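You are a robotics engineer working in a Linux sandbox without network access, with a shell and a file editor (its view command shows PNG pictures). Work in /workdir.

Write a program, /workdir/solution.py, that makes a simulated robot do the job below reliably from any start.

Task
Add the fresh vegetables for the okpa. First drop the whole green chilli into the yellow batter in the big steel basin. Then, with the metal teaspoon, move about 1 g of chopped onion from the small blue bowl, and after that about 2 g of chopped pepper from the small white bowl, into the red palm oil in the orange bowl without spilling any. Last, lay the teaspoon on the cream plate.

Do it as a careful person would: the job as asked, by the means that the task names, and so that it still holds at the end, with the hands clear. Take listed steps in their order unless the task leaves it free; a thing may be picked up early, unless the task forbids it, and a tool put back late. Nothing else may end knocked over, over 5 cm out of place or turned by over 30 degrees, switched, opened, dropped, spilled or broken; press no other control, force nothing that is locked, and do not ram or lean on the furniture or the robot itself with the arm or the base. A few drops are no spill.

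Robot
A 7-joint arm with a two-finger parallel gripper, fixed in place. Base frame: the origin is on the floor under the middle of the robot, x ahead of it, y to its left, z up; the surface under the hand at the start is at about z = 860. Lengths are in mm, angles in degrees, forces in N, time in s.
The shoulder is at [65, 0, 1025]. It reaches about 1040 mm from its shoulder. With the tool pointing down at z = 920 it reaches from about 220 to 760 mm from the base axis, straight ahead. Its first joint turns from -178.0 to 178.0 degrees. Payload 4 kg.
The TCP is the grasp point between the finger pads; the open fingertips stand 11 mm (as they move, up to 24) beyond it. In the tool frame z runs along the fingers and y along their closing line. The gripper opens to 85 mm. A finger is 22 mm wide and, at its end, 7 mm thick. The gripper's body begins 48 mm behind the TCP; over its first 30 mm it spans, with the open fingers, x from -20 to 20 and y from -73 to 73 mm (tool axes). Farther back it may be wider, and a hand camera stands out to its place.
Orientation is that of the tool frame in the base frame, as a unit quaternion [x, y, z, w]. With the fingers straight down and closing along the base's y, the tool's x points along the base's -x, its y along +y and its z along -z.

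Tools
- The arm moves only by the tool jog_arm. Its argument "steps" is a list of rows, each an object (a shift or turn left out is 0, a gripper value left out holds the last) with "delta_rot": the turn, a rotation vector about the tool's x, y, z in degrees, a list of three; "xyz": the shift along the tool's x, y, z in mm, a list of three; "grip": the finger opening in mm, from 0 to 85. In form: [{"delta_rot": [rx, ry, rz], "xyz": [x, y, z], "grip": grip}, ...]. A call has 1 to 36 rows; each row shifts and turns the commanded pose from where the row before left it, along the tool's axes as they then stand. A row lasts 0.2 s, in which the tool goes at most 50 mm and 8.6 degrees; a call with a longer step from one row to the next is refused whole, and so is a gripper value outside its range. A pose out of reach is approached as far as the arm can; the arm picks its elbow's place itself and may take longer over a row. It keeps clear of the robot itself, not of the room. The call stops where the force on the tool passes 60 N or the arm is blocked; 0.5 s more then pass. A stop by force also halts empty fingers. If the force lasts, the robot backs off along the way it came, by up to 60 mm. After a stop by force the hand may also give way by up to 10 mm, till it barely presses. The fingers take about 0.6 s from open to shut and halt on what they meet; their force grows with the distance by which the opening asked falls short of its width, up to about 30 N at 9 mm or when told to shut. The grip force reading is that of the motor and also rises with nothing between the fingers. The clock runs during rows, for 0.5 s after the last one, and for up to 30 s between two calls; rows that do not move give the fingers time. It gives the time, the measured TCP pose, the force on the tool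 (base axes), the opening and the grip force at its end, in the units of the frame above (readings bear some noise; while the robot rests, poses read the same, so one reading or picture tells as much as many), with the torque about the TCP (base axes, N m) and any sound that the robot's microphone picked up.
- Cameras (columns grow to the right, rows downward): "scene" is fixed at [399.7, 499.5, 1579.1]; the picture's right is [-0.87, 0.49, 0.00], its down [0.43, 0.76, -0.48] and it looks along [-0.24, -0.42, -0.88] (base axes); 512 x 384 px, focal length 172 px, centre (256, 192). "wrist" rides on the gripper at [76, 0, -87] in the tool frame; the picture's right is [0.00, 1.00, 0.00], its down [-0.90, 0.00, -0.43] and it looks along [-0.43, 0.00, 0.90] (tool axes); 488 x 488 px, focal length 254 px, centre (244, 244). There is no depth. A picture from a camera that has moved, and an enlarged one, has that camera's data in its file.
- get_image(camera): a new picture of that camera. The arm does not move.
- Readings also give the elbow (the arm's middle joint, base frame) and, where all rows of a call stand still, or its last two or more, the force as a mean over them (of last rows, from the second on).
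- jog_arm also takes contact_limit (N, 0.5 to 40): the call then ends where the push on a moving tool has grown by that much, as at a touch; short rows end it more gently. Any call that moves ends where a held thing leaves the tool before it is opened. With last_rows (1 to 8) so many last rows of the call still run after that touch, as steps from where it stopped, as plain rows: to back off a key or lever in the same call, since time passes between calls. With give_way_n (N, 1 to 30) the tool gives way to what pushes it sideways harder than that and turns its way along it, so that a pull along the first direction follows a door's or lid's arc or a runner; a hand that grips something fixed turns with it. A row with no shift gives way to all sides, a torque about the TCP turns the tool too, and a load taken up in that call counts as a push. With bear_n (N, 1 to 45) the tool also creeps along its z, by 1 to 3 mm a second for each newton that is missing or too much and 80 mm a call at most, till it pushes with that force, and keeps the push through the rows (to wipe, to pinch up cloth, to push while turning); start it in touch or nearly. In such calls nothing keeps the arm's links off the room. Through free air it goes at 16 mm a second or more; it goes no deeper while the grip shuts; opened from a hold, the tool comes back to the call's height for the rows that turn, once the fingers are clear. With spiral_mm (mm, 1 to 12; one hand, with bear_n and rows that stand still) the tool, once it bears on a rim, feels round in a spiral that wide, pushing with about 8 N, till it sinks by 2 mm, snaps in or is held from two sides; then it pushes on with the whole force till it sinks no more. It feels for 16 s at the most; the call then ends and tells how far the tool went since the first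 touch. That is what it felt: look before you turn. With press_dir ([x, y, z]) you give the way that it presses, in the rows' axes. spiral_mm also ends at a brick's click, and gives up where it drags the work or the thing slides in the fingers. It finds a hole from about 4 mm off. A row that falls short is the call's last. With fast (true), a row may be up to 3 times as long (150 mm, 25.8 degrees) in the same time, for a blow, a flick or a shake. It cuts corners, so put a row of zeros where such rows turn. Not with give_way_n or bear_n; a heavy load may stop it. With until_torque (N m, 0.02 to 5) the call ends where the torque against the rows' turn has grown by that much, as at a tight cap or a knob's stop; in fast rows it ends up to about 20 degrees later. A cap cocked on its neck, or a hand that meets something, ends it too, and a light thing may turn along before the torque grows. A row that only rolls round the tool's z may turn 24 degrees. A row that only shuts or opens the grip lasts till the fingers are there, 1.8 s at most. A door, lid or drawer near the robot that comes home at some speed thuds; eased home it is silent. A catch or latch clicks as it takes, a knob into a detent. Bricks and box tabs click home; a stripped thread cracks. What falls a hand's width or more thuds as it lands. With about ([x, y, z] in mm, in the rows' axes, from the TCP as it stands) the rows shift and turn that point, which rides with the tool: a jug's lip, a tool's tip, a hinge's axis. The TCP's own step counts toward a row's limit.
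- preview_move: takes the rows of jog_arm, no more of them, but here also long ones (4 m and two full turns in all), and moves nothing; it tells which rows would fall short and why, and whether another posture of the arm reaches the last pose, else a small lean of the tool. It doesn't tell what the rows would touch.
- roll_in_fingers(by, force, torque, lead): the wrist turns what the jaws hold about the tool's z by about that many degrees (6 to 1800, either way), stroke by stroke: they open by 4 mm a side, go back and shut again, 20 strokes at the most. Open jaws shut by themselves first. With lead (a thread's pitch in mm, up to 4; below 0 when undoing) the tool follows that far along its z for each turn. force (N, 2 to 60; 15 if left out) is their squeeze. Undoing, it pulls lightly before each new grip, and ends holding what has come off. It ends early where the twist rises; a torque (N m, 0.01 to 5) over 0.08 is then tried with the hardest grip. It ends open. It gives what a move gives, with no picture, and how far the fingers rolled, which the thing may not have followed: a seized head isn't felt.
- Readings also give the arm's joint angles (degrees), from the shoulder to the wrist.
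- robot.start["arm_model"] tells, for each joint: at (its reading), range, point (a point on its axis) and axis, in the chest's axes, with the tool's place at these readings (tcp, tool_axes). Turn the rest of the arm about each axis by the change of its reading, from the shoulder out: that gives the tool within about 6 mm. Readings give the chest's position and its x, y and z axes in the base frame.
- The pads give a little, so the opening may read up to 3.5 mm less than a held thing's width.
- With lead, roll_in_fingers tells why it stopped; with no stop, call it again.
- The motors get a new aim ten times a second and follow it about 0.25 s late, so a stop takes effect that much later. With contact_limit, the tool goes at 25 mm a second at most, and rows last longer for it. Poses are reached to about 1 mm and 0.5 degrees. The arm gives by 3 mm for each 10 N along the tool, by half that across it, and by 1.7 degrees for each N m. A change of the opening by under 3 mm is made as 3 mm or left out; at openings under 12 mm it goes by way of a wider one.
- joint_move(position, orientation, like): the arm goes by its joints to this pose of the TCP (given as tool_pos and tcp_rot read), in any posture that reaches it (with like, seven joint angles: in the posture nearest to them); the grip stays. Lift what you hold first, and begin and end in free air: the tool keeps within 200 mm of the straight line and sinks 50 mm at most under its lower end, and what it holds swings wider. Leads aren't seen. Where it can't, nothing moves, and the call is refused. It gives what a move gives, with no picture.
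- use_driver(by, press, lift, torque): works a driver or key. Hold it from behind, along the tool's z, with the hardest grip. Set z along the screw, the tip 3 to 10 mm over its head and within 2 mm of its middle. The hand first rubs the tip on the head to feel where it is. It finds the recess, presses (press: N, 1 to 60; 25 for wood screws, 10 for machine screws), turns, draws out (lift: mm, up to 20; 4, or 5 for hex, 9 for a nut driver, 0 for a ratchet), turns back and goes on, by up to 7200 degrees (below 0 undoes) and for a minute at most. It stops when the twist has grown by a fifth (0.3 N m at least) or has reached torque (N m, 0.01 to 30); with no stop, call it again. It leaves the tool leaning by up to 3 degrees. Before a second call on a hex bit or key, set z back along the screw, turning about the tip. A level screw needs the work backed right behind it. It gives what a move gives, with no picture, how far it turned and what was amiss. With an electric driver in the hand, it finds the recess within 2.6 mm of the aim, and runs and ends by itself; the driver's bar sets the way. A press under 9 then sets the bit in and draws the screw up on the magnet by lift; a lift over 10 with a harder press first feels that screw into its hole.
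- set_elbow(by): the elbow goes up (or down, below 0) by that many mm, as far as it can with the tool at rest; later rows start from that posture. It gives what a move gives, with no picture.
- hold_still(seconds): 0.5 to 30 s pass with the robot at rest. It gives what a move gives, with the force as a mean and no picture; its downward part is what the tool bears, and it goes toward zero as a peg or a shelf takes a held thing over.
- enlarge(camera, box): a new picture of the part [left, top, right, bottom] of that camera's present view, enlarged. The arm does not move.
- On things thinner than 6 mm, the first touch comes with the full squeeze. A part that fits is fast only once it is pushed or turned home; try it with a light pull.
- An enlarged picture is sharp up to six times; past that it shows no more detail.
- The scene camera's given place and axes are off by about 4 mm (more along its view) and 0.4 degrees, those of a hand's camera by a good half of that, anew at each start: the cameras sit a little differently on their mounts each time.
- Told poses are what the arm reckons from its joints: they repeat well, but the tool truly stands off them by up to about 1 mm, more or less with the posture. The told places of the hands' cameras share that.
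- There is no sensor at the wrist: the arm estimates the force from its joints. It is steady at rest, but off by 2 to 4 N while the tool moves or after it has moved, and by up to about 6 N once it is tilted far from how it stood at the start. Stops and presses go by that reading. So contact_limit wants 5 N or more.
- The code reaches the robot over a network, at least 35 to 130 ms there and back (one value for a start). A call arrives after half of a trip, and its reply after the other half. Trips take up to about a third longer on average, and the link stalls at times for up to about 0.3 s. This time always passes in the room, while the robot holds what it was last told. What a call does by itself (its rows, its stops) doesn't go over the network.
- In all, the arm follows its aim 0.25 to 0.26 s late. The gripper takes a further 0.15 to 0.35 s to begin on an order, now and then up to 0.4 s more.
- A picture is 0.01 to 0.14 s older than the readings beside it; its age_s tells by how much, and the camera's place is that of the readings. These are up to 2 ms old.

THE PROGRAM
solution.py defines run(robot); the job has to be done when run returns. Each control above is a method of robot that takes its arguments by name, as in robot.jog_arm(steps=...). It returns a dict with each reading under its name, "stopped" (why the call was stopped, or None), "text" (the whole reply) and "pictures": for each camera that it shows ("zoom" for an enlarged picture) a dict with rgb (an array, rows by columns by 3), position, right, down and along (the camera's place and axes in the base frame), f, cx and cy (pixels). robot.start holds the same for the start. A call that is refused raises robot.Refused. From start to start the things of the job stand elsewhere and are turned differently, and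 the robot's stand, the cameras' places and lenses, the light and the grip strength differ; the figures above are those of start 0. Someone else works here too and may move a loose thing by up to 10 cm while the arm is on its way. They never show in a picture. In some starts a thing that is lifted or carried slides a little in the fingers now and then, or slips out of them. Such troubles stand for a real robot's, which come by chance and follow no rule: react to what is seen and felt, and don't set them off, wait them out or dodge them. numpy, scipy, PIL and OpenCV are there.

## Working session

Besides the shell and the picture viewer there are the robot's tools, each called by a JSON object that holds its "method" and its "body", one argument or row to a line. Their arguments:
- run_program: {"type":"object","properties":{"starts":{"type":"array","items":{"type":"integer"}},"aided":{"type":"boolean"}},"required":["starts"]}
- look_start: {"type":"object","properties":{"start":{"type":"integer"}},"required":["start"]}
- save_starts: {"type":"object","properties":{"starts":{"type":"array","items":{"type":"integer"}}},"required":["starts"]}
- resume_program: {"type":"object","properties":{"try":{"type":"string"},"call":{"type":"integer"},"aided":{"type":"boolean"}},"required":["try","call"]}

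Start 0 reads:
t: 0.0
tool_pos: [82.7, 367.1, 1150.1]
tcp_rot: [-0.001, 1.0, 0.0, 0.0]
contact_force: [0.0, 0.0, 0.0]
ft_torque: [0.0, 0.0, 0.0]
grip_width: 85.2
gripper_force: 0.1
joint angles: [86.8, 7.3, 0.7, 79.5, -0.1, 93.2, 93.9]
elbow: [68.2, 53.1, 1441.9]
chest position: [0.1, -0.0, 1024.7]
chest axes: [[1.0, 0.0004, 0.0], [-0.0004, 1.0, 0.0], [0.0, 0.0, 1.0]]
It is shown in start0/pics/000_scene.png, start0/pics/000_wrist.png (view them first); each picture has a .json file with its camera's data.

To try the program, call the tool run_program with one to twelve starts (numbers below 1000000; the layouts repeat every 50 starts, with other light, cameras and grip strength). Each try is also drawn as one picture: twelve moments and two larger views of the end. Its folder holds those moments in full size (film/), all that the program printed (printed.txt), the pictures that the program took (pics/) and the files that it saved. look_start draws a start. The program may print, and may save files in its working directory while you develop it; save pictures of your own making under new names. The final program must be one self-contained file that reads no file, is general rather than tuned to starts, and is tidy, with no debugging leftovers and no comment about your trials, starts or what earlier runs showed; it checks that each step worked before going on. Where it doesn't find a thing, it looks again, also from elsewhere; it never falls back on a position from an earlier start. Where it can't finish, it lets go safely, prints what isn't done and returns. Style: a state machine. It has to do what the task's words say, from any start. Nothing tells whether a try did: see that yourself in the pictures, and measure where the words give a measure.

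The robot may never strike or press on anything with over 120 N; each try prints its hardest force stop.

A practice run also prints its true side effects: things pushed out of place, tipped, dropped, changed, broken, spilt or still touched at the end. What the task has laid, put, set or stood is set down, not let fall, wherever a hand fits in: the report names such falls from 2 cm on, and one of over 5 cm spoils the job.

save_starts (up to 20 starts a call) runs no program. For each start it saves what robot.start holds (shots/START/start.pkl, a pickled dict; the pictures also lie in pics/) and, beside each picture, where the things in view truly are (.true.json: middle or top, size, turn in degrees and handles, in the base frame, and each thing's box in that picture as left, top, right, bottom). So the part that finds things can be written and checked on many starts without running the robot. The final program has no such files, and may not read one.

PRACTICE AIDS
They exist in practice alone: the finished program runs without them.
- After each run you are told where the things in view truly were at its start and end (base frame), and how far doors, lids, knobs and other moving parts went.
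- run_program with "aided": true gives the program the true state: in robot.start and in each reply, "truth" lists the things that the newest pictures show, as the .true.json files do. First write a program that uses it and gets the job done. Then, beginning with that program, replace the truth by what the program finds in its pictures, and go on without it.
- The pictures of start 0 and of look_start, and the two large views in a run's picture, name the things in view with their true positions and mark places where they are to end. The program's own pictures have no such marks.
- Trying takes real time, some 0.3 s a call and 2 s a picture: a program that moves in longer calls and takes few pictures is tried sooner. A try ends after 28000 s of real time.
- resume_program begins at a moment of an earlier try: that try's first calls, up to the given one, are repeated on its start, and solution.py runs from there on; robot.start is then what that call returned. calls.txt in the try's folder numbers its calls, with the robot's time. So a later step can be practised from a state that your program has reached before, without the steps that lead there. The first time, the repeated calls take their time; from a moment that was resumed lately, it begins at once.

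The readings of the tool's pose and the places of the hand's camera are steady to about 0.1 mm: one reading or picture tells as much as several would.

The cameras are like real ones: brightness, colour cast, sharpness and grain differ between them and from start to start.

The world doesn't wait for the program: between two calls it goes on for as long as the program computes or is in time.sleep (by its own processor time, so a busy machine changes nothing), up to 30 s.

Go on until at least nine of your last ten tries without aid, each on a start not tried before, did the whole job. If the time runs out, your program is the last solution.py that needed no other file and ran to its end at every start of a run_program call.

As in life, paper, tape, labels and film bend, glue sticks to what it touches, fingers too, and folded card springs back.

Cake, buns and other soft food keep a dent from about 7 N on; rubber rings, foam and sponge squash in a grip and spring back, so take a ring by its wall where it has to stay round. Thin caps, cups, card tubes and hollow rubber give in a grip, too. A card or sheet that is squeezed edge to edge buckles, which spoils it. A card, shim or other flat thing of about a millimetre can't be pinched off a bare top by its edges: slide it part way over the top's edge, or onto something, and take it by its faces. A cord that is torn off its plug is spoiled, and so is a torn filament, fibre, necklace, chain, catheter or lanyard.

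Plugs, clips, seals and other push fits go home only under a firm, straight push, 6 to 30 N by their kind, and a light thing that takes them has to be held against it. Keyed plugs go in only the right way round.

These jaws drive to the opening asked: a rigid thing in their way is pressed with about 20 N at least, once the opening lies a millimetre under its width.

```bash
cd /workdir; ls -laR . | head -50; cat start0/pics/*.json; nproc; python3 -V; pip list 2>/dev/null | head -50
```

```text
.:
total 16
drwxr-xr-x  4 agent agent 4096 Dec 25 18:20 .
drwxr-xr-x 22 root  root  4096 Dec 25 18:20 ..
drwxr-xr-x  2 agent agent 4096 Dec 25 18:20 pics
drwxr-xr-x  3 agent agent 4096 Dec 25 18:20 start0

./pics:
total 8
drwxr-xr-x 2 agent agent 4096 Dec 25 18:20 .
drwxr-xr-x 4 agent agent 4096 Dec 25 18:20 ..

./start0:
total 12
drwxr-xr-x 3 agent agent 4096 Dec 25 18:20 .
drwxr-xr-x 4 agent agent 4096 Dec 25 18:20 ..
drwxr-xr-x 2 agent agent 4096 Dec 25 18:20 pics

./start0/pics:
total 712
drwxr-xr-x 2 agent agent   4096 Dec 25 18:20 .
drwxr-xr-x 3 agent agent   4096 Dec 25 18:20 ..
-rw-r--r-- 1 agent agent    196 Jan  1  1970 000_scene.json
-rw-r--r-- 1 agent agent 359681 Jan  1  1970 000_scene.png
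-rw-r--r-- 1 agent agent    191 Jan  1  1970 000_wrist.json
-rw-r--r-- 1 agent agent 349209 Jan  1  1970 000_wrist.png
{"position": [399.7, 499.5, 1579.1], "right": [-0.8722, 0.4891, 0.0], "down": [0.4283, 0.7638, -0.4829], "along": [-0.2362, -0.4212, -0.8757], "f": 171.6, "cx": 256.0, "cy": 192.0, "age_s": 0.082}{"position": [7.6, 369.2, 1236.8], "right": [-0.0009, 1.0, 0.0002], "down": [0.9026, 0.0007, 0.4304], "along": [0.4304, 0.0006, -0.9026], "f": 253.6, "cx": 244.0, "cy": 244.0, "age_s": 0.084}2
Python 3.13.15
```

View /workdir/start0/pics/000_scene.png

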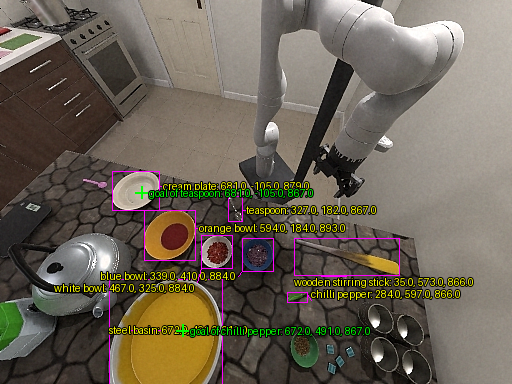

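View /workdir/start0/pics/000_wrist.png

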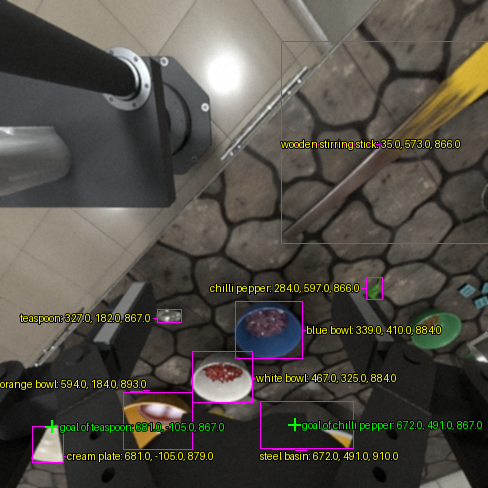

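{"method": "save_starts", "body": {
  "starts": [0,1,2,3,4,5,6,7,8,9,10,11,12,13,14,15,16,17,18,19]
}}

```text
shots/0: start.pkl, pics/000_scene.true.json, pics/000_wrist.true.json
shots/1: start.pkl, pics/000_scene.true.json, pics/000_wrist.true.json
shots/2: start.pkl, pics/000_scene.true.json, pics/000_wrist.true.json
shots/3: start.pkl, pics/000_scene.true.json, pics/000_wrist.true.json
shots/4: start.pkl, pics/000_scene.true.json, pics/000_wrist.true.json
shots/5: start.pkl, pics/000_scene.true.json, pics/000_wrist.true.json
shots/6: start.pkl, pics/000_scene.true.json, pics/000_wrist.true.json
shots/7: start.pkl, pics/000_scene.true.json, pics/000_wrist.true.json
shots/8: start.pkl, pics/000_scene.true.json, pics/000_wrist.true.json
shots/9: start.pkl, pics/000_scene.true.json, pics/000_wrist.true.json
shots/10: start.pkl, pics/000_scene.true.json, pics/000_wrist.true.json
shots/11: start.pkl, pics/000_scene.true.json, pics/000_wrist.true.json
shots/12: start.pkl, pics/000_scene.true.json, pics/000_wrist.true.json
shots/13: start.pkl, pics/000_scene.true.json, pics/000_wrist.true.json
shots/14: start.pkl, pics/000_scene.true.json, pics/000_wrist.true.json
shots/15: start.pkl, pics/000_scene.true.json, pics/000_wrist.true.json
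shots/16: start.pkl, pics/000_scene.true.json, pics/000_wrist.true.json
shots/17: start.pkl, pics/000_scene.true.json, pics/000_wrist.true.json
shots/18: start.pkl, pics/000_scene.true.json, pics/000_wrist.true.json
shots/19: start.pkl, pics/000_scene.true.json, pics/000_wrist.true.json
```

{"method": "look_start", "body": {
  "start": 1
}}

```text
t: 0.0
tool_pos: [418.3, -18.8, 1151.1]
tcp_rot: [0.001, 1.0, -0.001, 0.001]
contact_force: [0.0, 0.0, 0.0]
ft_torque: [0.0, 0.0, 0.0]
grip_width: 85.0
gripper_force: 0.2
joint angles: [115.7, -30.8, 78.4, 82.3, 31.0, 102.5, 148.2]
elbow: [161.1, -185.1, 1390.1]
chest position: [0.3, -0.1, 1024.7]
chest axes: [[1.0, 0.0, 0.0], [0.0, 1.0, 0.0], [0.0, 0.0, 1.0]]
pictures: runs/002_start1/pics/000_scene.png, runs/002_start1/pics/000_wrist.png
```

```bash
cd /workdir; cat shots/0/pics/000_scene.true.json; echo; cat shots/1/pics/000_scene.true.json; python3 -c "
import pickle
d=pickle.load(open('shots/0/start.pkl','rb'))
for k,v in d.items():
    if k=='pictures':
        for c,p in v.items(): print(c,{a:(b.shape if a=='rgb' else b) for a,b in p.items()})
    else: print(k,v)
"; python3 -c "import cv2,scipy,numpy,PIL;print(cv2.__version__,scipy.__version__,numpy.__version__,PIL.__version__)"; python3 -c "import matplotlib"; python3 -c "import torch"; python3 -c "import sklearn"; which gcc g++ cc; free -g
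```

```text
{"time_s": 0.0, "things": [{"name": "chilli pepper", "centre": [284.0, 597.0, 866.0], "size": [75.0, 15.0, 16.0], "yaw": 166.0, "tilt": 28, "foot_top_z": [851.0, 882.0], "box": [287, 292, 307, 302]}, {"name": "steel basin", "centre": [672.0, 491.0, 910.0], "size": [302.0, 302.0, 100.0], "yaw": -45.0, "tilt": 0, "foot_top_z": [860.0, 960.0], "box": [109, 279, 222, 384]}, {"name": "teaspoon", "centre": [327.0, 182.0, 867.0], "size": [140.0, 29.0, 14.0], "yaw": 86.0, "tilt": 0, "foot_top_z": [860.0, 874.0], "handles": [[326.0, 162.0, 867.0]], "box": [228, 196, 242, 221]}, {"name": "blue bowl", "centre": [339.0, 410.0, 884.0], "size": [116.0, 116.0, 49.0], "yaw": -149.0, "tilt": 0, "foot_top_z": [860.0, 909.0], "box": [242, 238, 273, 271]}, {"name": "orange bowl", "centre": [594.0, 184.0, 893.0], "size": [188.0, 188.0, 67.0], "yaw": -45.0, "tilt": 0, "foot_top_z": [860.0, 927.0], "box": [144, 210, 195, 260]}, {"name": "white bowl", "centre": [467.0, 325.0, 884.0], "size": [116.0, 116.0, 49.0], "yaw": -45.0, "tilt": 0, "foot_top_z": [860.0, 909.0], "box": [201, 235, 232, 268]}, {"name": "cream plate", "centre": [681.0, -105.0, 879.0], "size": [202.0, 202.0, 38.0], "yaw": -66.0, "tilt": 0, "foot_top_z": [860.0, 898.0], "box": [112, 171, 159, 210]}, {"name": "wooden stirring stick", "centre": [35.0, 573.0, 866.0], "size": [400.0, 48.0, 13.0], "yaw": -45.0, "tilt": 0, "foot_top_z": [859.0, 874.0], "box": [294, 238, 399, 275]}]}
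{"time_s": 0.0, "things": [{"name": "chilli pepper", "centre": [442.0, 294.0, 866.0], "size": [75.0, 15.0, 16.0], "yaw": 95.0, "tilt": 28, "foot_top_z": [851.0, 882.0], "box": [135, 146, 148, 153]}, {"name": "steel basin", "centre": [805.0, -40.0, 910.0], "size": [302.0, 302.0, 100.0], "yaw": 81.0, "tilt": 0, "foot_top_z": [860.0, 960.0], "box": [224, 95, 300, 144]}, {"name": "teaspoon", "centre": [367.0, -66.0, 867.0], "size": [140.0, 29.0, 14.0], "yaw": 118.0, "tilt": 0, "foot_top_z": [860.0, 874.0], "handles": [[376.0, -83.0, 867.0]], "box": [173, 193, 216, 202]}, {"name": "blue bowl", "centre": [544.0, 148.0, 884.0], "size": [116.0, 116.0, 49.0], "yaw": -101.0, "tilt": 0, "foot_top_z": [860.0, 909.0], "box": [168, 131, 199, 154]}, {"name": "orange bowl", "centre": [500.0, -240.0, 893.0], "size": [188.0, 188.0, 67.0], "yaw": -90.0, "tilt": 0, "foot_top_z": [860.0, 927.0], "box": [233, 161, 295, 206]}, {"name": "white bowl", "centre": [549.0, -32.0, 884.0], "size": [116.0, 116.0, 49.0], "yaw": -93.0, "tilt": 0, "foot_top_z": [860.0, 909.0], "box": [205, 145, 237, 171]}, {"name": "cream plate", "centre": [359.0, -467.0, 879.0], "size": [202.0, 202.0, 38.0], "yaw": 0.0, "tilt": 0, "foot_top_z": [860.0, 898.0], "box": [270, 225, 355, 303]}]}stopped None
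text t: 0.0
tool_pos: [82.7, 367.1, 1150.1]
tcp_rot: [-0.001, 1.0, 0.0, 0.0]
contact_force: [0.0, 0.0, 0.0]
ft_torque: [0.0, 0.0, 0.0]
grip_width: 85.2
gripper_force: 0.1
joint angles: [86.8, 7.3, 0.7, 79.5, -0.1, 93.2, 93.9]
elbow: [68.2, 53.1, 1441.9]
chest position: [0.1, -0.0, 1024.7]
chest axes: [[1.0, 0.0004, 0.0], [-0.0004, 1.0, 0.0], [0.0, 0.0, 1.0]]
t 0.0
tool_pos [82.7, 367.1, 1150.1]
tcp_rot [-0.001, 1.0, 0.0, 0.0]
contact_force [0.0, 0.0, 0.0]
ft_torque [0.0, 0.0, 0.0]
grip_width 85.2
gripper_force 0.1
joint angles [86.8, 7.3, 0.7, 79.5, -0.1, 93.2, 93.9]
elbow [68.2, 53.1, 1441.9]
chest position [0.1, -0.0, 1024.7]
chest axes [[1.0, 0.0004, 0.0], [-0.0004, 1.0, 0.0], [0.0, 0.0, 1.0]]
scene {'position': array([ 399.7,  499.5, 1579.1]), 'right': array([-0.8722,  0.4891,  0.    ]), 'down': array([ 0.4283,  0.7638, -0.4829]), 'along': array([-0.2362, -0.4212, -0.8757]), 'f': 171.6, 'cx': 256.0, 'cy': 192.0, 'age_s': 0.082, 'rgb': (384, 512, 3)}
wrist {'position': array([   7.6,  369.2, 1236.8]), 'right': array([-9.e-04,  1.e+00,  2.e-04]), 'down': array([9.026e-01, 7.000e-04, 4.304e-01]), 'along': array([ 4.304e-01,  6.000e-04, -9.026e-01]), 'f': 253.6, 'cx': 244.0, 'cy': 244.0, 'age_s': 0.084, 'rgb': (488, 488, 3)}
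arm_model {'at': [86.85, 7.34, 0.72, 79.48, -0.1, 93.19, 93.91], 'range': [[-175.0, 175.0], [-126.0, 126.0], [-175.0, 175.0], [2.0, 145.0], [-175.0, 175.0], [-117.0, 117.0], [-175.0, 175.0]], 'point': [[60.0, 0.0, -128.4], [65.4, -0.3, 0.0], [73.2, 26.2, 208.7], [68.3, 53.5, 417.3], [76.0, 261.5, 428.9], [82.9, 367.1, 434.7], [82.7, 367.1, 267.3]], 'axis': [[0.0, 0.0, 1.0], [-0.9985, 0.055, 0.0], [-0.007, -0.1276, -0.9918], [-0.9977, 0.0674, -0.0016], [-0.0672, -0.9962, -0.0555], [-0.9977, 0.0673, 0.0001], [0.0001, 0.0002, 1.0]], 'slides': [False, False, False, False, False, False, False], 'tcp': [82.7, 367.0, 125.2], 'tool_axes': [[-1.0, -0.0009, 0.0001], [-0.0009, 1.0, -0.0002], [-0.0001, -0.0002, -1.0]]}
4.12.0 1.16.1 2.3.5 12.3.0
               total        used        free      shared  buff/cache   available
Mem:               3           0           3           0           0           3
Swap:              0           0           0Traceback (most recent call last):
  File "<string>", line 1, in <module>
    import matplotlib
ModuleNotFoundError: No module named 'matplotlib'
Traceback (most recent call last):
  File "<string>", line 1, in <module>
    import torch
ModuleNotFoundError: No module named 'torch'
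Traceback (most recent call last):
  File "<string>", line 1, in <module>
    import sklearn
ModuleNotFoundError: No module named 'sklearn'
which: no gcc in (/usr/local/sbin:/usr/local/bin:/usr/sbin:/usr/bin:/sbin:/bin)
which: no g++ in (/usr/local/sbin:/usr/local/bin:/usr/sbin:/usr/bin:/sbin:/bin)
which: no cc in (/usr/local/sbin:/usr/local/bin:/usr/sbin:/usr/bin:/sbin:/bin)
```

View /workdir/runs/002_start1/pics/000_scene.png

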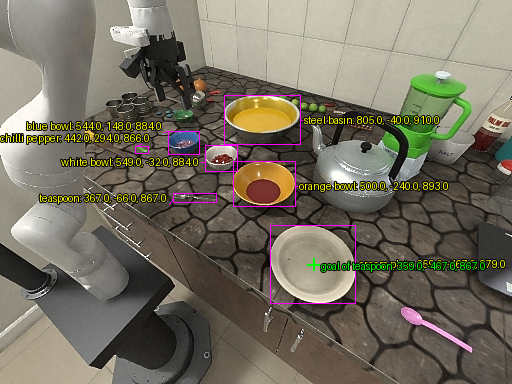

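{"method": "save_starts", "body": {
  "starts": [20,21,22,23,24,25,26,27,28,29,30,31,32,33,34]
}}

```text
shots/20: start.pkl, pics/000_scene.true.json, pics/000_wrist.true.json
shots/21: start.pkl, pics/000_scene.true.json, pics/000_wrist.true.json
shots/22: start.pkl, pics/000_scene.true.json, pics/000_wrist.true.json
shots/23: start.pkl, pics/000_scene.true.json, pics/000_wrist.true.json
shots/24: start.pkl, pics/000_scene.true.json, pics/000_wrist.true.json
shots/25: start.pkl, pics/000_scene.true.json, pics/000_wrist.true.json
shots/26: start.pkl, pics/000_scene.true.json, pics/000_wrist.true.json
shots/27: start.pkl, pics/000_scene.true.json, pics/000_wrist.true.json
shots/28: start.pkl, pics/000_scene.true.json, pics/000_wrist.true.json
shots/29: start.pkl, pics/000_scene.true.json, pics/000_wrist.true.json
shots/30: start.pkl, pics/000_scene.true.json, pics/000_wrist.true.json
shots/31: start.pkl, pics/000_scene.true.json, pics/000_wrist.true.json
shots/32: start.pkl, pics/000_scene.true.json, pics/000_wrist.true.json
shots/33: start.pkl, pics/000_scene.true.json, pics/000_wrist.true.json
shots/34: start.pkl, pics/000_scene.true.json, pics/000_wrist.true.json
```

```bash
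cd /workdir; mkdir -p dev; cat > dev/overview.py <<'E'
import pickle, json, numpy as np, cv2, glob, os
S=sorted(int(os.path.basename(p)) for p in glob.glob('shots/*'))
for s in S:
    d=pickle.load(open(f'shots/{s}/start.pkl','rb'))
    T={}
    for c in ('scene','wrist'):
        for t in json.load(open(f'shots/{s}/pics/000_{c}.true.json'))['things']: T[t['name']]=t
    sc=d['pictures']['scene']; w=d['pictures']['wrist']
    print(s,'tool',d['tool_pos'],'cam',sc['position'],sc['f'],sc['rgb'].shape,'wf',w['f'],w['rgb'].shape, 'sh', d['arm_model']['point'][1], d['chest position'])
    print('   ',' | '.join(f"{n[:6]} {t['centre'][0]:.0f},{t['centre'][1]:.0f},{t['centre'][2]:.0f} y{t['yaw']:.0f}" + (f" s{t['size']}" if n in('chilli pepper','teaspoon') else '') for n,t in T.items()))
for k in range(0,len(S),12):
    ims=[pickle.load(open(f'shots/{s}/start.pkl','rb'))['pictures']['scene']['rgb'] for s in S[k:k+12]]
    ims=[cv2.resize(i,(512,384)) for i in ims]
    while len(ims)<12: ims.append(ims[0]*0)
    cv2.imwrite(f'dev/ov{k//12}.png',np.vstack([np.hstack(ims[i*3:i*3+3]) for i in range(4)])[:,:,::-1])
E
python3 dev/overview.py
```

```text
0 tool [82.7, 367.1, 1150.1] cam [ 399.7  499.5 1579.1] 171.6 (384, 512, 3) wf 253.6 (488, 488, 3) sh [65.4, -0.3, 0.0] [0.1, -0.0, 1024.7]
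    chilli 284,597,866 y166 s[75.0, 15.0, 16.0] | steel  672,491,910 y-45 | teaspo 327,182,867 y86 s[140.0, 29.0, 14.0] | blue b 339,410,884 y-149 | orange 594,184,893 y-45 | white  467,325,884 y-45 | cream  681,-105,879 y-66 | wooden 35,573,866 y-45
1 tool [418.3, -18.8, 1151.1] cam [  50.7 -499.5 1419.3] 235.3 (384, 512, 3) wf 253.6 (488, 488, 3) sh [64.8, 2.3, 0.0] [0.3, -0.1, 1024.7]
    chilli 442,294,866 y95 s[75.0, 15.0, 16.0] | steel  805,-40,910 y81 | teaspo 367,-66,867 y118 s[140.0, 29.0, 14.0] | blue b 544,148,884 y-101 | orange 500,-240,893 y-90 | white  549,-32,884 y-93 | cream  359,-467,879 y0
2 tool [330.5, 179.7, 1180.3] cam [ 220.2  499.7 1579. ] 220.0 (384, 512, 3) wf 253.6 (488, 488, 3) sh [63.0, -4.5, 0.0] [-0.2, 0.1, 1024.6]
    chilli 297,407,866 y-172 s[75.0, 15.0, 16.0] | steel  627,643,910 y-146 | teaspo 387,86,867 y-168 s[140.0, 29.0, 14.0] | blue b 184,634,884 y24 | orange 559,219,893 y-45 | white  431,361,884 y-45 | cream  678,-37,879 y-57
3 tool [371.7, -52.6, 1194.7] cam [ 220.5 -499.  1419.6] 246.1 (384, 512, 3) wf 253.6 (488, 488, 3) sh [60.2, -5.4, 0.0] [-0.2, -0.1, 1024.9]
    chilli 305,367,866 y-62 s[75.0, 15.0, 16.0] | steel  672,491,910 y-45 | teaspo 515,8,867 y-125 s[140.0, 29.0, 14.0] | blue b 262,533,884 y135 | orange 594,184,893 y-45 | white  421,289,884 y43 | cream  677,-109,879 y150
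4 tool [373.0, 50.0, 1150.2] cam [ 400.   499.5 1579.1] 223.0 (384, 512, 3) wf 253.6 (488, 488, 3) sh [65.1, 1.8, 0.0] [-0.0, 0.1, 1024.8]
    chilli 449,601,866 y-51 s[75.0, 15.0, 16.0] | steel  672,491,910 y-45 | teaspo 347,168,867 y-41 s[140.0, 29.0, 14.0] | blue b 336,404,884 y-122 | orange 594,184,893 y-45 | white  450,304,884 y-143 | cream  691,-111,879 y97
5 tool [205.2, 315.2, 1151.4] cam [ 399.9  649.6 1579. ] 232.2 (384, 512, 3) wf 253.6 (488, 488, 3) sh [64.9, -2.3, 0.0] [0.1, 0.1, 1024.7]
    chilli 261,709,866 y-61 s[75.0, 15.0, 16.0] | steel  577,657,910 y46 | teaspo 327,234,867 y38 s[140.0, 29.0, 14.0] | blue b 179,431,884 y-21 | orange 558,290,893 y-45 | white  404,410,884 y-146 | cream  651,-10,879 y67
6 tool [363.5, 95.5, 1209.3] cam [ 220.2  499.5 1579. ] 209.3 (384, 512, 3) wf 253.6 (488, 488, 3) sh [64.6, 2.7, 0.0] [0.0, -0.0, 1024.9]
    chilli 427,582,866 y98 s[75.0, 15.0, 16.0] | steel  672,491,910 y-45 | teaspo 209,272,867 y121 s[140.0, 29.0, 14.0] | blue b 249,546,884 y-128 | orange 594,184,893 y-45 | white  438,296,884 y138 | cream  698,-82,879 y138
7 tool [372.4, -52.9, 1150.3] cam [ 399.8  499.6 1579. ] 184.1 (384, 512, 3) wf 253.6 (488, 488, 3) sh [55.4, 2.9, 0.0] [0.1, -0.0, 1024.7]
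    chilli 328,604,866 y77 s[75.0, 15.0, 16.0] | steel  707,526,910 y-45 | teaspo 277,242,867 y142 s[140.0, 29.0, 14.0] | blue b 310,419,884 y97 | orange 559,122,893 y39 | white  482,331,884 y-117 | cream  738,-17,879 y-42
8 tool [410.9, 157.2, 1151.5] cam [  50.9  500.1 1579.2] 206.0 (384, 512, 3) wf 253.6 (488, 488, 3) sh [60.0, -5.4, 0.0] [-0.0, 0.0, 1024.9]
    chilli 162,528,866 y125 s[75.0, 15.0, 16.0] | steel  579,657,910 y-40 | teaspo 237,288,867 y-43 s[140.0, 29.0, 14.0] | blue b 283,469,884 y-121 | orange 559,219,893 y-45 | white  408,322,884 y149 | cream  660,-36,879 y-141
9 tool [361.5, 104.8, 1150.2] cam [  50.6  649.5 1579.2] 255.3 (384, 512, 3) wf 253.6 (488, 488, 3) sh [64.3, 3.2, 0.0] [-0.1, 0.1, 1024.6]
    chilli 253,620,866 y111 s[75.0, 15.0, 16.0] | steel  601,561,910 y-45 | teaspo 313,298,867 y-28 s[140.0, 29.0, 14.0] | blue b 143,386,884 y-114 | orange 523,255,893 y-45 | white  328,475,884 y-103 | cream  644,-20,879 y39
10 tool [345.4, 149.0, 1150.2] cam [ 400.1  499.7 1578.9] 217.5 (384, 512, 3) wf 253.6 (488, 488, 3) sh [61.3, -5.2, 0.0] [0.0, -0.0, 1024.9]
    chilli 193,629,866 y-51 s[75.0, 15.0, 16.0] | steel  672,561,910 y-45 | teaspo 315,257,867 y177 s[140.0, 29.0, 14.0] | blue b 327,516,884 y-57 | orange 594,255,893 y-45 | white  468,374,884 y38 | cream  655,-8,879 y37
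11 tool [211.8, 310.8, 1151.5] cam [ 399.6  499.3 1577.5] 176.0 (384, 512, 3) wf 253.6 (488, 488, 3) sh [64.8, -2.5, 0.0] [-0.0, -0.1, 1024.9]
    chilli 199,688,866 y149 s[75.0, 15.0, 16.0] | steel  674,635,910 y-37 | teaspo 359,178,867 y-29 s[140.0, 29.0, 14.0] | blue b 244,316,884 y58 | orange 594,255,893 y-45 | white  393,423,884 y-76 | cream  663,-30,879 y104
12 tool [431.7, 5.3, 1151.3] cam [  50.6  499.7 1579.1] 215.5 (384, 512, 3) wf 253.6 (488, 488, 3) sh [64.6, 2.8, 0.0] [0.1, 0.2, 1024.6]
    chilli 137,652,866 y42 s[75.0, 15.0, 16.0] | steel  595,690,910 y125 | teaspo 208,332,867 y-129 s[140.0, 29.0, 14.0] | blue b 311,520,884 y44 | orange 523,255,893 y-45 | white  396,396,884 y-45 | cream  595,-29,879 y-75
13 tool [284.7, -246.1, 1201.3] cam [  50.6  499.2 1579.4] 236.7 (384, 512, 3) wf 253.6 (488, 488, 3) sh [57.9, -5.0, 0.0] [-0.2, -0.0, 1025.1]
    chilli 526,239,866 y-165 s[75.0, 15.0, 16.0] | steel  870,-20,910 y167 | teaspo 291,-212,867 y1 s[140.0, 29.0, 14.0] | blue b 336,-5,884 y-80 | orange 500,-290,893 y-90 | white  512,-115,884 y88 | cream  384,-553,879 y-31
14 tool [2.7, 376.7, 1151.1] cam [ 220.1  649.4 1579.1] 257.5 (384, 512, 3) wf 253.6 (488, 488, 3) sh [65.3, 0.8, 0.0] [-0.0, -0.1, 1024.8]
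    chilli 384,555,866 y-9 s[75.0, 15.0, 16.0] | steel  594,699,910 y141 | teaspo 205,321,867 y164 s[140.0, 29.0, 14.0] | blue b 227,576,884 y129 | orange 523,255,893 y-45 | white  347,369,884 y33 | cream  564,-56,879 y45 | wooden -36,643,866 y-45
15 tool [390.5, 242.4, 1151.5] cam [  50.7  649.5 1419.2] 220.4 (384, 512, 3) wf 253.6 (488, 488, 3) sh [63.0, -4.4, 0.0] [0.2, -0.1, 1024.7]
    chilli 492,428,866 y-59 s[75.0, 15.0, 16.0] | steel  617,646,910 y44 | teaspo 237,268,867 y-168 s[140.0, 29.0, 14.0] | blue b 215,564,884 y70 | orange 559,219,893 y-45 | white  359,392,884 y-172 | cream  643,-10,879 y-128
16 tool [245.2, 285.2, 1151.2] cam [ 400.   499.8 1579. ] 183.0 (384, 512, 3) wf 253.6 (488, 488, 3) sh [64.5, -3.0, 0.0] [-0.1, 0.1, 1024.9]
    chilli 293,641,866 y-39 s[75.0, 15.0, 16.0] | steel  647,668,910 y150 | teaspo 372,143,867 y-48 s[140.0, 29.0, 14.0] | blue b 234,359,884 y79 | orange 594,255,893 y-45 | white  411,468,884 y-35 | cream  682,-32,879 y18
17 tool [358.2, -116.0, 1176.6] cam [ 399.8 -499.6 1579. ] 187.3 (384, 512, 3) wf 253.6 (488, 488, 3) sh [59.0, -5.3, 0.0] [-0.0, -0.0, 1024.8]
    chilli 533,-212,866 y-69 s[75.0, 15.0, 16.0] | steel  707,-607,910 y-129 | teaspo 90,-433,867 y121 s[140.0, 29.0, 14.0] | blue b 260,-223,884 y123 | orange 219,-559,893 y-135 | white  344,-396,884 y-136 | cream  14,-622,879 y-135 | wooden 608,0,866 y-135
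18 tool [111.3, 359.4, 1151.8] cam [ 400.3 -499.  1419.4] 242.8 (384, 512, 3) wf 253.6 (488, 488, 3) sh [65.4, -0.5, 0.0] [-0.3, 0.0, 1024.9]
    chilli 175,712,866 y30 s[75.0, 15.0, 16.0] | steel  576,673,910 y-82 | teaspo 389,96,867 y45 s[140.0, 29.0, 14.0] | blue b 183,346,884 y-39 | orange 523,255,893 y-45 | white  267,213,884 y45 | cream  590,-41,879 y89 | wooden -35,643,866 y-45
19 tool [426.0, 173.0, 1178.6] cam [ 220.5 -649.  1419.7] 236.6 (384, 512, 3) wf 253.6 (488, 488, 3) sh [60.7, -5.3, 0.0] [-0.0, 0.1, 1024.6]
    chilli 430,533,866 y-62 s[75.0, 15.0, 16.0] | steel  645,630,910 y125 | teaspo 266,285,867 y-49 s[140.0, 29.0, 14.0] | blue b 239,564,884 y-108 | orange 559,219,893 y-45 | white  378,305,884 y46 | cream  648,-42,879 y113
20 tool [388.6, 246.2, 1180.2] cam [ 400.3  500.  1579. ] 214.7 (384, 512, 3) wf 253.6 (488, 488, 3) sh [62.9, -4.5, 0.0] [0.1, 0.0, 1024.8]
    chilli 232,645,866 y-37 s[75.0, 15.0, 16.0] | steel  621,646,910 y17 | teaspo 291,280,867 y-129 s[140.0, 29.0, 14.0] | blue b 312,497,884 y-1 | orange 559,219,893 y-45 | white  431,361,884 y-45 | cream  663,-7,879 y44
21 tool [358.8, -113.2, 1151.2] cam [  50.5  499.5 1579.2] 192.2 (384, 512, 3) wf 253.6 (488, 488, 3) sh [58.7, -5.2, 0.0] [-0.0, -0.1, 1024.7]
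    steel  836,-56,910 y-91 | teaspo 353,42,867 y82 s[140.0, 29.0, 14.0] | blue b 486,268,884 y2 | orange 500,-240,893 y-90 | white  486,-50,884 y98 | cream  331,-488,879 y81
22 tool [54.6, 372.3, 1173.0] cam [ 220.3  499.5 1579. ] 221.4 (384, 512, 3) wf 253.6 (488, 488, 3) sh [65.4, 0.3, 0.0] [-0.1, 0.0, 1024.6]
    chilli 394,684,866 y-168 s[75.0, 15.0, 16.0] | steel  637,597,910 y-45 | teaspo 274,299,867 y83 s[140.0, 29.0, 14.0] | blue b 225,467,884 y83 | orange 558,290,893 y-45 | white  407,403,884 y-131 | cream  645,-44,879 y37 | wooden 0,679,866 y-45
23 tool [331.4, 177.0, 1150.7] cam [ 400.1  499.8 1578.9] 191.6 (384, 512, 3) wf 253.6 (488, 488, 3) sh [62.2, -4.9, 0.0] [-0.1, 0.0, 1024.8]
    chilli 305,653,866 y6 s[75.0, 15.0, 16.0] | steel  615,676,910 y46 | teaspo 284,232,867 y-43 s[140.0, 29.0, 14.0] | blue b 250,549,884 y35 | orange 523,255,893 y-45 | white  348,354,884 y22 | cream  603,-62,879 y50
24 tool [372.5, -53.5, 1201.6] cam [  50.7  499.7 1579.1] 245.2 (384, 512, 3) wf 253.6 (488, 488, 3) sh [60.4, -5.4, 0.0] [-0.0, 0.0, 1024.9]
    chilli 288,504,866 y-72 s[75.0, 15.0, 16.0] | steel  612,685,910 y139 | teaspo 447,19,867 y-7 s[140.0, 29.0, 14.0] | blue b 193,299,884 y-113 | orange 559,219,893 y-45 | white  431,409,884 y80 | cream  607,-80,879 y-43
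25 tool [155.5, 342.6, 1188.5] cam [ 399.7  499.7 1579. ] 186.9 (384, 512, 3) wf 253.6 (488, 488, 3) sh [65.2, -1.3, 0.0] [-0.1, 0.0, 1024.8]
    chilli 194,633,866 y144 s[75.0, 15.0, 16.0] | steel  601,561,910 y-45 | teaspo 298,268,867 y49 s[140.0, 29.0, 14.0] | blue b 187,403,884 y134 | orange 374,151,893 y-42 | white  285,497,884 y38 | cream  570,-21,879 y139
26 tool [267.2, -264.2, 1150.8] cam [ 400.   499.  1419.4] 237.5 (384, 512, 3) wf 253.6 (488, 488, 3) sh [55.8, -3.3, 0.0] [0.0, -0.0, 1024.7]
    chilli 466,276,866 y141 s[75.0, 15.0, 16.0] | steel  811,10,910 y-79 | teaspo 296,-68,867 y-137 s[140.0, 29.0, 14.0] | blue b 354,96,884 y-34 | orange 500,-240,893 y-90 | white  531,-52,884 y80 | cream  363,-494,879 y-177
27 tool [58.0, 371.9, 1188.6] cam [ 399.7  649.5 1579. ] 187.6 (384, 512, 3) wf 253.6 (488, 488, 3) sh [65.4, 0.1, 0.0] [0.1, -0.1, 1024.9]
    chilli 339,712,866 y126 s[75.0, 15.0, 16.0] | steel  631,624,910 y48 | teaspo 258,264,867 y125 s[140.0, 29.0, 14.0] | blue b 217,593,884 y33 | orange 523,255,893 y-45 | white  394,405,884 y-36 | cream  585,-68,879 y45 | wooden -35,643,866 y-45
28 tool [434.8, 151.3, 1176.0] cam [  50.7  499.8 1579.2] 202.5 (384, 512, 3) wf 253.6 (488, 488, 3) sh [59.7, -5.4, 0.0] [-0.0, -0.1, 1024.8]
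    chilli 243,585,866 y135 s[75.0, 15.0, 16.0] | steel  674,632,910 y-127 | teaspo 387,180,867 y-73 s[140.0, 29.0, 14.0] | blue b 247,423,884 y-124 | orange 594,255,893 y-45 | white  450,364,884 y-126 | cream  663,-46,879 y88
29 tool [346.8, 145.5, 1268.5] cam [ 220.5  499.8 1579. ] 217.6 (384, 512, 3) wf 253.6 (488, 488, 3) sh [61.2, -5.2, 0.0] [0.1, -0.0, 1024.8]
    chilli 421,528,866 y-7 s[75.0, 15.0, 16.0] | steel  655,635,910 y-31 | teaspo 362,246,867 y-89 s[140.0, 29.0, 14.0] | blue b 265,641,884 y135 | orange 594,255,893 y-45 | white  436,357,884 y135 | cream  694,-46,879 y-169
30 tool [376.7, 242.1, 1210.7] cam [  50.3 -499.5 1579.1] 174.1 (384, 512, 3) wf 253.6 (488, 488, 3) sh [63.1, -4.4, 0.0] [0.0, -0.0, 1025.0]
    chilli 481,248,866 y166 s[75.0, 15.0, 16.0] | steel  808,28,910 y-73 | teaspo 327,-24,867 y179 s[140.0, 29.0, 14.0] | blue b 279,66,884 y-92 | orange 450,-240,893 y-90 | white  495,-45,884 y88 | cream  296,-512,879 y139 | wooden 330,430,866 y-90 | small  650,310,878 y-90 | okpa t 510,520,891 y-90
31 tool [217.9, -306.7, 1151.2] cam [ 400.3  499.1 1579.3] 249.7 (384, 512, 3) wf 253.6 (488, 488, 3) sh [55.2, -2.5, 0.0] [0.0, -0.0, 1024.7]
    chilli 737,127,866 y138 s[75.0, 15.0, 16.0] | steel  792,-86,910 y-6 | teaspo 348,-146,867 y103 s[140.0, 29.0, 14.0] | blue b 526,196,884 y119 | orange 500,-290,893 y-90 | white  519,-27,884 y56 | cream  314,-543,879 y176
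32 tool [135.7, 350.9, 1151.4] cam [ 220.2  649.6 1419. ] 183.5 (384, 512, 3) wf 253.6 (488, 488, 3) sh [65.3, -1.1, 0.0] [0.1, -0.1, 1024.8]
    chilli 155,641,866 y-36 s[75.0, 15.0, 16.0] | steel  609,656,910 y-57 | teaspo 231,264,867 y133 s[140.0, 29.0, 14.0] | blue b 266,488,884 y41 | orange 523,255,893 y-45 | white  375,376,884 y56 | cream  617,8,879 y115
33 tool [168.5, 336.5, 1185.0] cam [ 399.9  499.4 1579.1] 230.5 (384, 512, 3) wf 253.6 (488, 488, 3) sh [65.1, -1.6, 0.0] [-0.3, -0.0, 1025.0]
    chilli 343,478,866 y-129 s[75.0, 15.0, 16.0] | steel  672,491,910 y-45 | teaspo 423,68,867 y172 s[140.0, 29.0, 14.0] | blue b 337,248,884 y-50 | orange 594,184,893 y-45 | white  433,368,884 y136 | cream  703,-62,879 y-131 | wooden 35,573,866 y-45
34 tool [388.5, 245.4, 1151.7] cam [ 400.3  649.6 1579. ] 213.0 (384, 512, 3) wf 253.6 (488, 488, 3) sh [63.1, -4.4, 0.0] [-0.2, 0.0, 1024.9]
    chilli 384,664,866 y-167 s[75.0, 15.0, 16.0] | steel  648,624,910 y-46 | teaspo 214,262,867 y90 s[140.0, 29.0, 14.0] | blue b 286,554,884 y66 | orange 559,219,893 y-45 | white  465,412,884 y137 | cream  677,-45,879 y-63
```

View /workdir/dev/ov0.png

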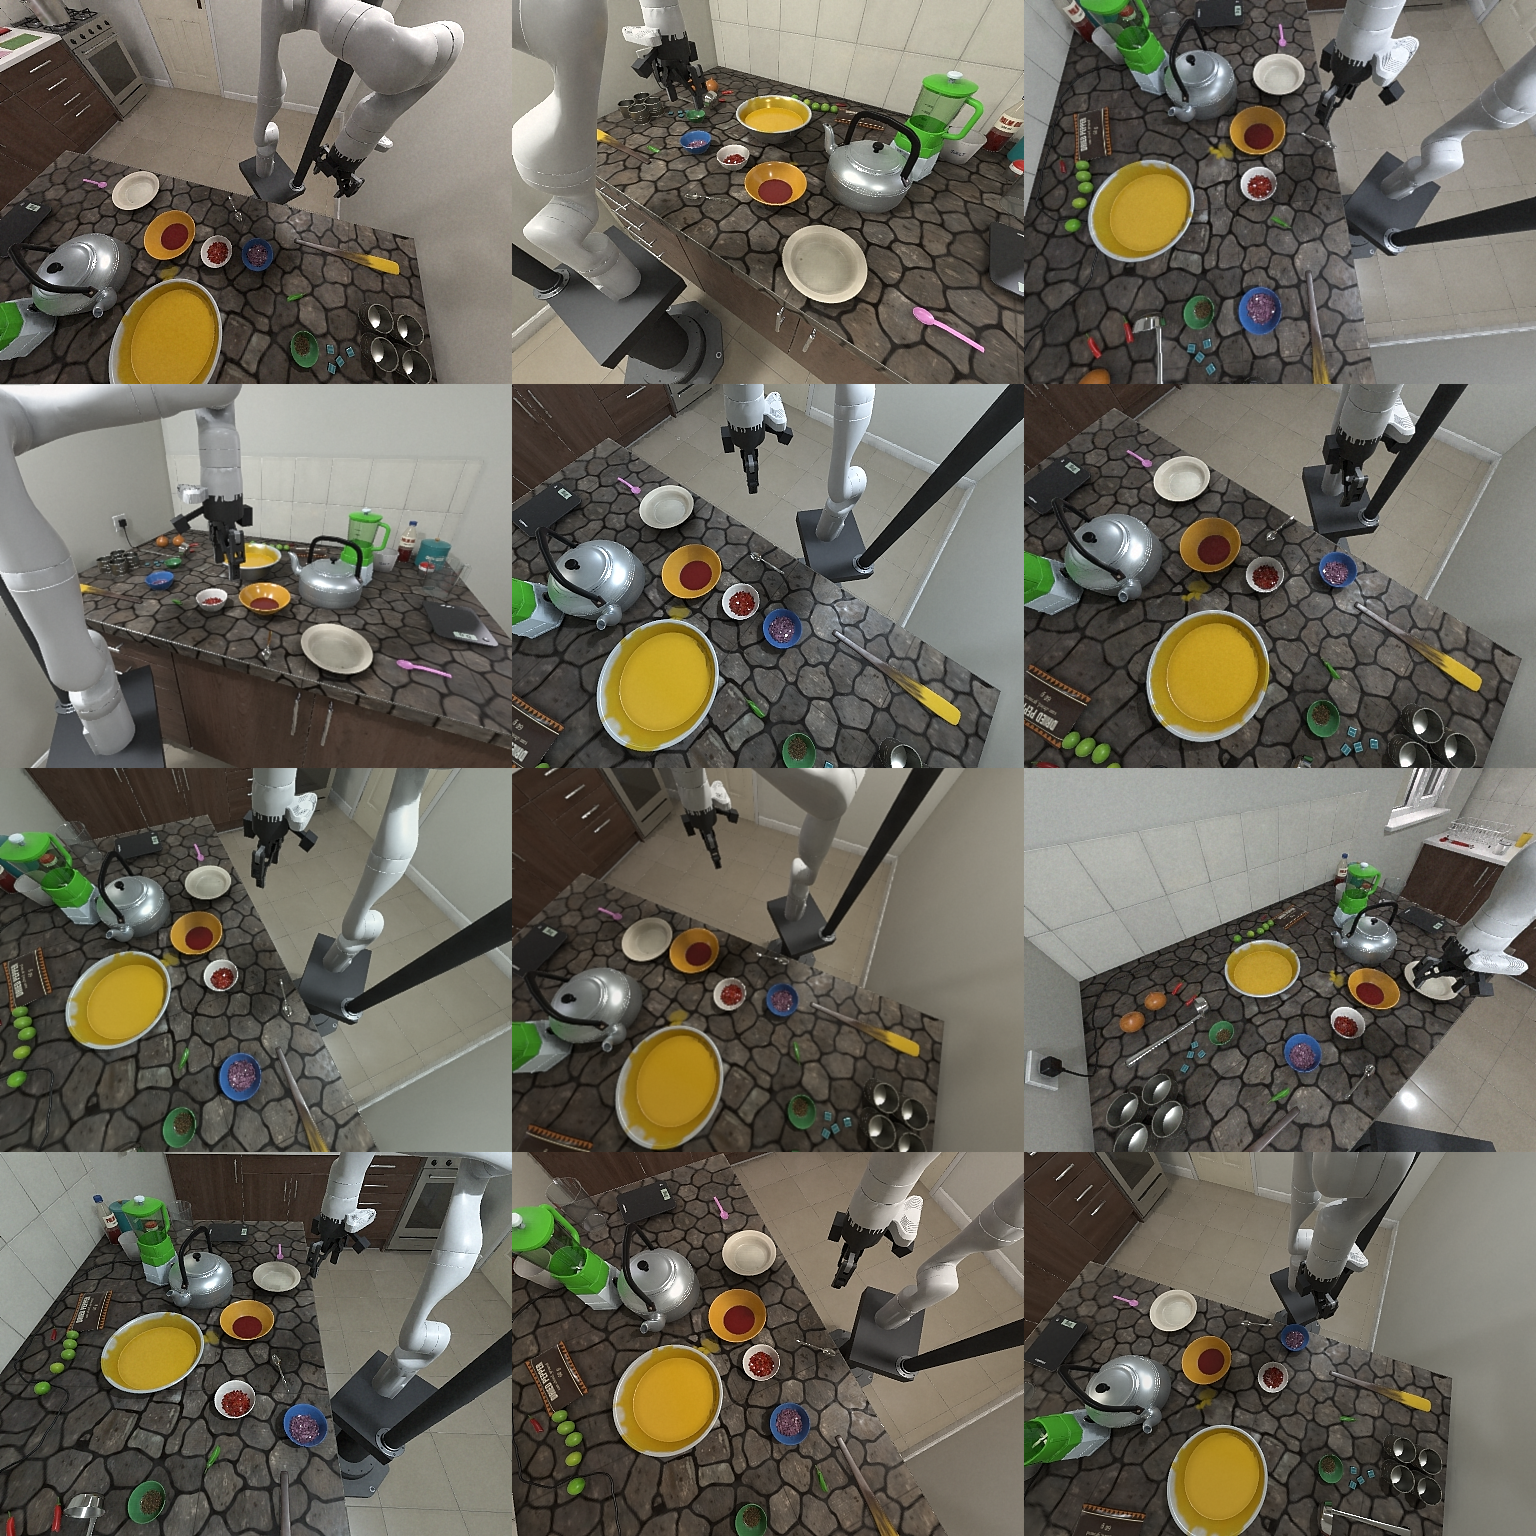

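```bash
cd /workdir; cat > dev/base.py <<'E'
import numpy as np, cv2, pickle, json
from scipy.spatial.transform import Rotation as Rot

def pose(r):
    return np.array(r['tool_pos'],float), Rot.from_quat(r['tcp_rot']).as_matrix()
def down(yaw):
    """fingers down; the tool's -x (the way the camera looks) points along yaw"""
    c,s=np.cos(np.radians(yaw)),np.sin(np.radians(yaw))
    x=np.array([-c,-s,0]); z=np.array([0,0,-1.]); return np.column_stack([x,np.cross(z,x),z])
class Arm:
    def __init__(s,robot):
        s.robot=robot; s.r=robot.start; s.p,s.R=pose(s.r); s.grip=85
    def rows(s,way,mm=45,deg=8):
        p,R=s.p,s.R; out=[]
        for p1,R1 in way:
            rv=Rot.from_matrix(R.T@R1).as_rotvec(degrees=True)
            n=max(1,int(np.ceil(max(np.linalg.norm(p1-p)/mm,np.linalg.norm(rv)/deg))))
            d=(p1-p)/n
            for i in range(n):
                out.append({'xyz':(R.T@d).tolist(),'delta_rot':(rv/n).tolist()})
                R=R@Rot.from_rotvec(rv/n,degrees=True).as_matrix()
            p=p1
        return out
    def go(s,p,R=None,mm=45,deg=8,**k):
        return s.path([(np.array(p,float),s.R if R is None else R)],mm,deg,**k)
    def path(s,way,mm=45,deg=8,**k):
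        rows=s.rows(way,mm,deg)
        for i in range(0,len(rows),36):
            s.r=s.robot.jog_arm(steps=rows[i:i+36],**k)
            if s.r['stopped']: print('STOP',s.r['stopped']); break
        s.p,s.R=pose(s.r)
        e=np.linalg.norm(s.p-way[-1][0]); a=Rot.from_matrix(s.R.T@way[-1][1]).magnitude()*57.3
        print('go',np.round(way[-1][0],1),'err %.1f %.2f'%(e,a),'F',s.r['contact_force'],'J',s.r['joint angles'],'t',s.r['t'])
        return s.r
    def setgrip(s,g,n=1):
        s.r=s.robot.jog_arm(steps=[{'grip':g}]*n); s.p,s.R=pose(s.r)
        print('grip',g,s.r['grip_width'],s.r['gripper_force'],s.r['contact_force'])
        return s.r
E
cat dev/base.py > solution.py; cat >> solution.py <<'E'
def run(robot):
    T={t['name']:t for t in robot.start['truth']} if isinstance(robot.start['truth'],list) else robot.start['truth']
    print(robot.start['truth'])
    a=Arm(robot)
    def snap(n):
        r=robot.get_image(camera='wrist'); pickle.dump(r,open(n+'.pkl','wb'))
    for n in ['teaspoon','blue bowl','white bowl','chilli pepper','orange bowl','cream plate','steel basin']:
        c=np.array(T[n]['centre']); yaw=np.degrees(np.arctan2(c[1],c[0]))
        R=down(yaw)
        h={'teaspoon':930,'chilli pepper':930,'steel basin':1100}.get(n,980)
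        p=np.array([c[0],c[1],h])+R[:,0]*20
        a.go([a.p[0],a.p[1],1100]); a.go([p[0],p[1],1100],R); r=a.go(p,R)
        print(r['text']); print(r.keys(), r['pictures'].keys())
        snap(n.split()[0])
        if n in('teaspoon','blue bowl','white bowl'):
            r=robot.enlarge(camera='wrist',box=[144,120,344,320]); pickle.dump(r,open(n.split()[0]+'_z.pkl','wb'))
            print({k:(v.shape if k=='rgb' else v) for k,v in r['pictures']['zoom'].items()})
E
```

```text
(no output)
```

{"method": "run_program", "body": {
  "starts": [0],
  "aided": true
}}

```text
start 0: the program ran to its end; ended at 42 s after 31 calls; force stops 0; side effects: none; picture: runs/004_start0/film.png
truly, at the start (base frame, mm): chilli pepper middle [284.0, 597.0, 866.0], turned 166.0 degrees; steel basin middle [672.0, 491.0, 910.0], turned -45.0 degrees; teaspoon middle [327.0, 182.0, 867.0], turned 86.0 degrees; blue bowl middle [339.0, 410.0, 884.0], turned -149.0 degrees; orange bowl middle [594.0, 184.0, 893.0], turned -45.0 degrees; white bowl middle [467.0, 325.0, 884.0], turned -45.0 degrees; cream plate middle [681.0, -105.0, 879.0], turned -66.0 degrees; wooden stirring stick middle [35.0, 573.0, 866.0], turned -45.0 degrees
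truly, at the end (base frame, mm): chilli pepper middle [284.0, 597.0, 866.0], turned 166.0 degrees; steel basin middle [672.0, 491.0, 910.0], turned -45.0 degrees; teaspoon middle [327.0, 182.0, 867.0], turned 86.0 degrees; blue bowl middle [339.0, 410.0, 884.0], turned -149.0 degrees; orange bowl middle [594.0, 184.0, 893.0], turned -45.0 degrees; white bowl middle [467.0, 325.0, 884.0], turned -45.0 degrees; cream plate middle [681.0, -105.0, 879.0], turned -66.0 degrees; kettle lid middle [889.0, 167.0, 1004.0], turned 116.0 degrees; aluminium kettle middle [871.0, 204.0, 986.0], turned 116.0 degrees; blender speed dial middle [1027.0, 206.0, 917.0], turned to 0.0 degrees (shut 0.0, open 80.0)
truly, parts that move: top counter drawer slides from 0 (shut) to 475 (open) mm: 0 at the start, 0 to 0 on the way, 0 at the end; blender speed dial turns from 0 (shut) to 80 (open) degrees: 0 at the start, 0 to 0 on the way, 0 at the end
1.0]]
dict_keys(['stopped', 'text', 't', 'tool_pos', 'tcp_rot', 'contact_force', 'ft_torque', 'grip_width', 'gripper_force', 'joint angles', 'elbow', "joints allow a turn about the tool's z of", 'chest position', 'chest axes', 'truth', 'pictures']) dict_keys([])
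go [ 575.5  177.4 1100. ] err 0.6 0.11 F [0.7, -1.0, 0.0] J [12.6, 34.3, -14.4, 50.1, 8.3, 96.3, 173.7] t 31.8
go [ 661.2 -102.  1100. ] err 1.2 0.24 F [0.9, 0.1, -0.4] J [-14.6, 49.7, -26.4, 22.1, 21.2, 110.1, 175.5] t 34.0
go [ 661.2 -102.   980. ] err 1.0 0.31 F [1.5, 0.8, 0.6] J [-20.1, 47.6, -27.6, 50.3, 20.1, 86.0, 170.2] t 35.4
t: 35.4
tool_pos: [660.5, -101.3, 980.2]
tcp_rot: [0.078, 0.997, -0.001, -0.002]
contact_force: [1.5, 0.8, 0.6]
ft_torque: [-0.17, 0.3, -0.03]
grip_width: 85.2
gripper_force: 0.1
joint angles: [-20.1, 47.6, -27.6, 50.3, 20.1, 86.0, 170.2]
elbow: [348.0, -112.0, 1309.9]
joints allow a turn about the tool's z of: [360.0, -10.0]
chest position: [0.1, -0.0, 1024.7]
chest axes: [[1.0, 0.0, 0.0], [0.0, 1.0, 0.0], [0.0, 0.0, 1.0]]
dict_keys(['stopped', 'text', 't', 'tool_pos', 'tcp_rot', 'contact_force', 'ft_torque', 'grip_width', 'gripper_force', 'joint angles', 'elbow', "joints allow a turn about the tool's z of", 'chest position', 'chest axes', 'truth', 'pictures']) dict_keys([])
go [ 660.5 -101.3 1100. ] err 1.3 0.00 F [-0.2, 0.4, -0.3] J [-14.6, 49.5, -26.3, 22.5, 21.0, 110.0, 175.3] t 37.5
go [ 655.9  479.2 1100. ] err 289.3 22.02 F [0.5, -0.1, 1.8] J [16.8, 56.1, -15.8, 5.9, 14.8, 117.9, 175.5] t 40.9
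go [ 655.9  479.2 1100. ] err 285.3 22.02 F [0.5, -0.9, 2.1] J [17.3, 56.7, -15.7, 4.7, 14.9, 118.5, 175.4] t 41.6
t: 41.6
tool_pos: [656.0, 193.9, 1100.2]
tcp_rot: [-0.123, 0.992, 0.0, 0.002]
contact_force: [0.5, -0.9, 2.1]
ft_torque: [0.16, 0.07, -0.11]
grip_width: 85.2
gripper_force: 0.1
joint angles: [17.3, 56.7, -15.7, 4.7, 14.9, 118.5, 175.4]
elbow: [397.2, 99.4, 1257.1]
out of reach, approached as far as the arm can: row 1 (row 1: joint 6, 7 at its end (1 is at the shoulder); short by 38.0 mm and 3.0 degrees)
joints allow a turn about the tool's z of: [350.0, 0.0]
chest position: [0.1, -0.0, 1024.7]
chest axes: [[1.0, 0.0, 0.0], [0.0, 1.0, 0.0], [0.0, 0.0, 1.0]]
dict_keys(['stopped', 'text', 't', 'tool_pos', 'tcp_rot', 'contact_force', 'ft_torque', 'grip_width', 'gripper_force', 'joint angles', 'elbow', 'out of reach, approached as far as the arm can', "joints allow a turn about the tool's z of", 'chest position', 'chest axes', 'truth', 'pictures']) dict_keys([])
```

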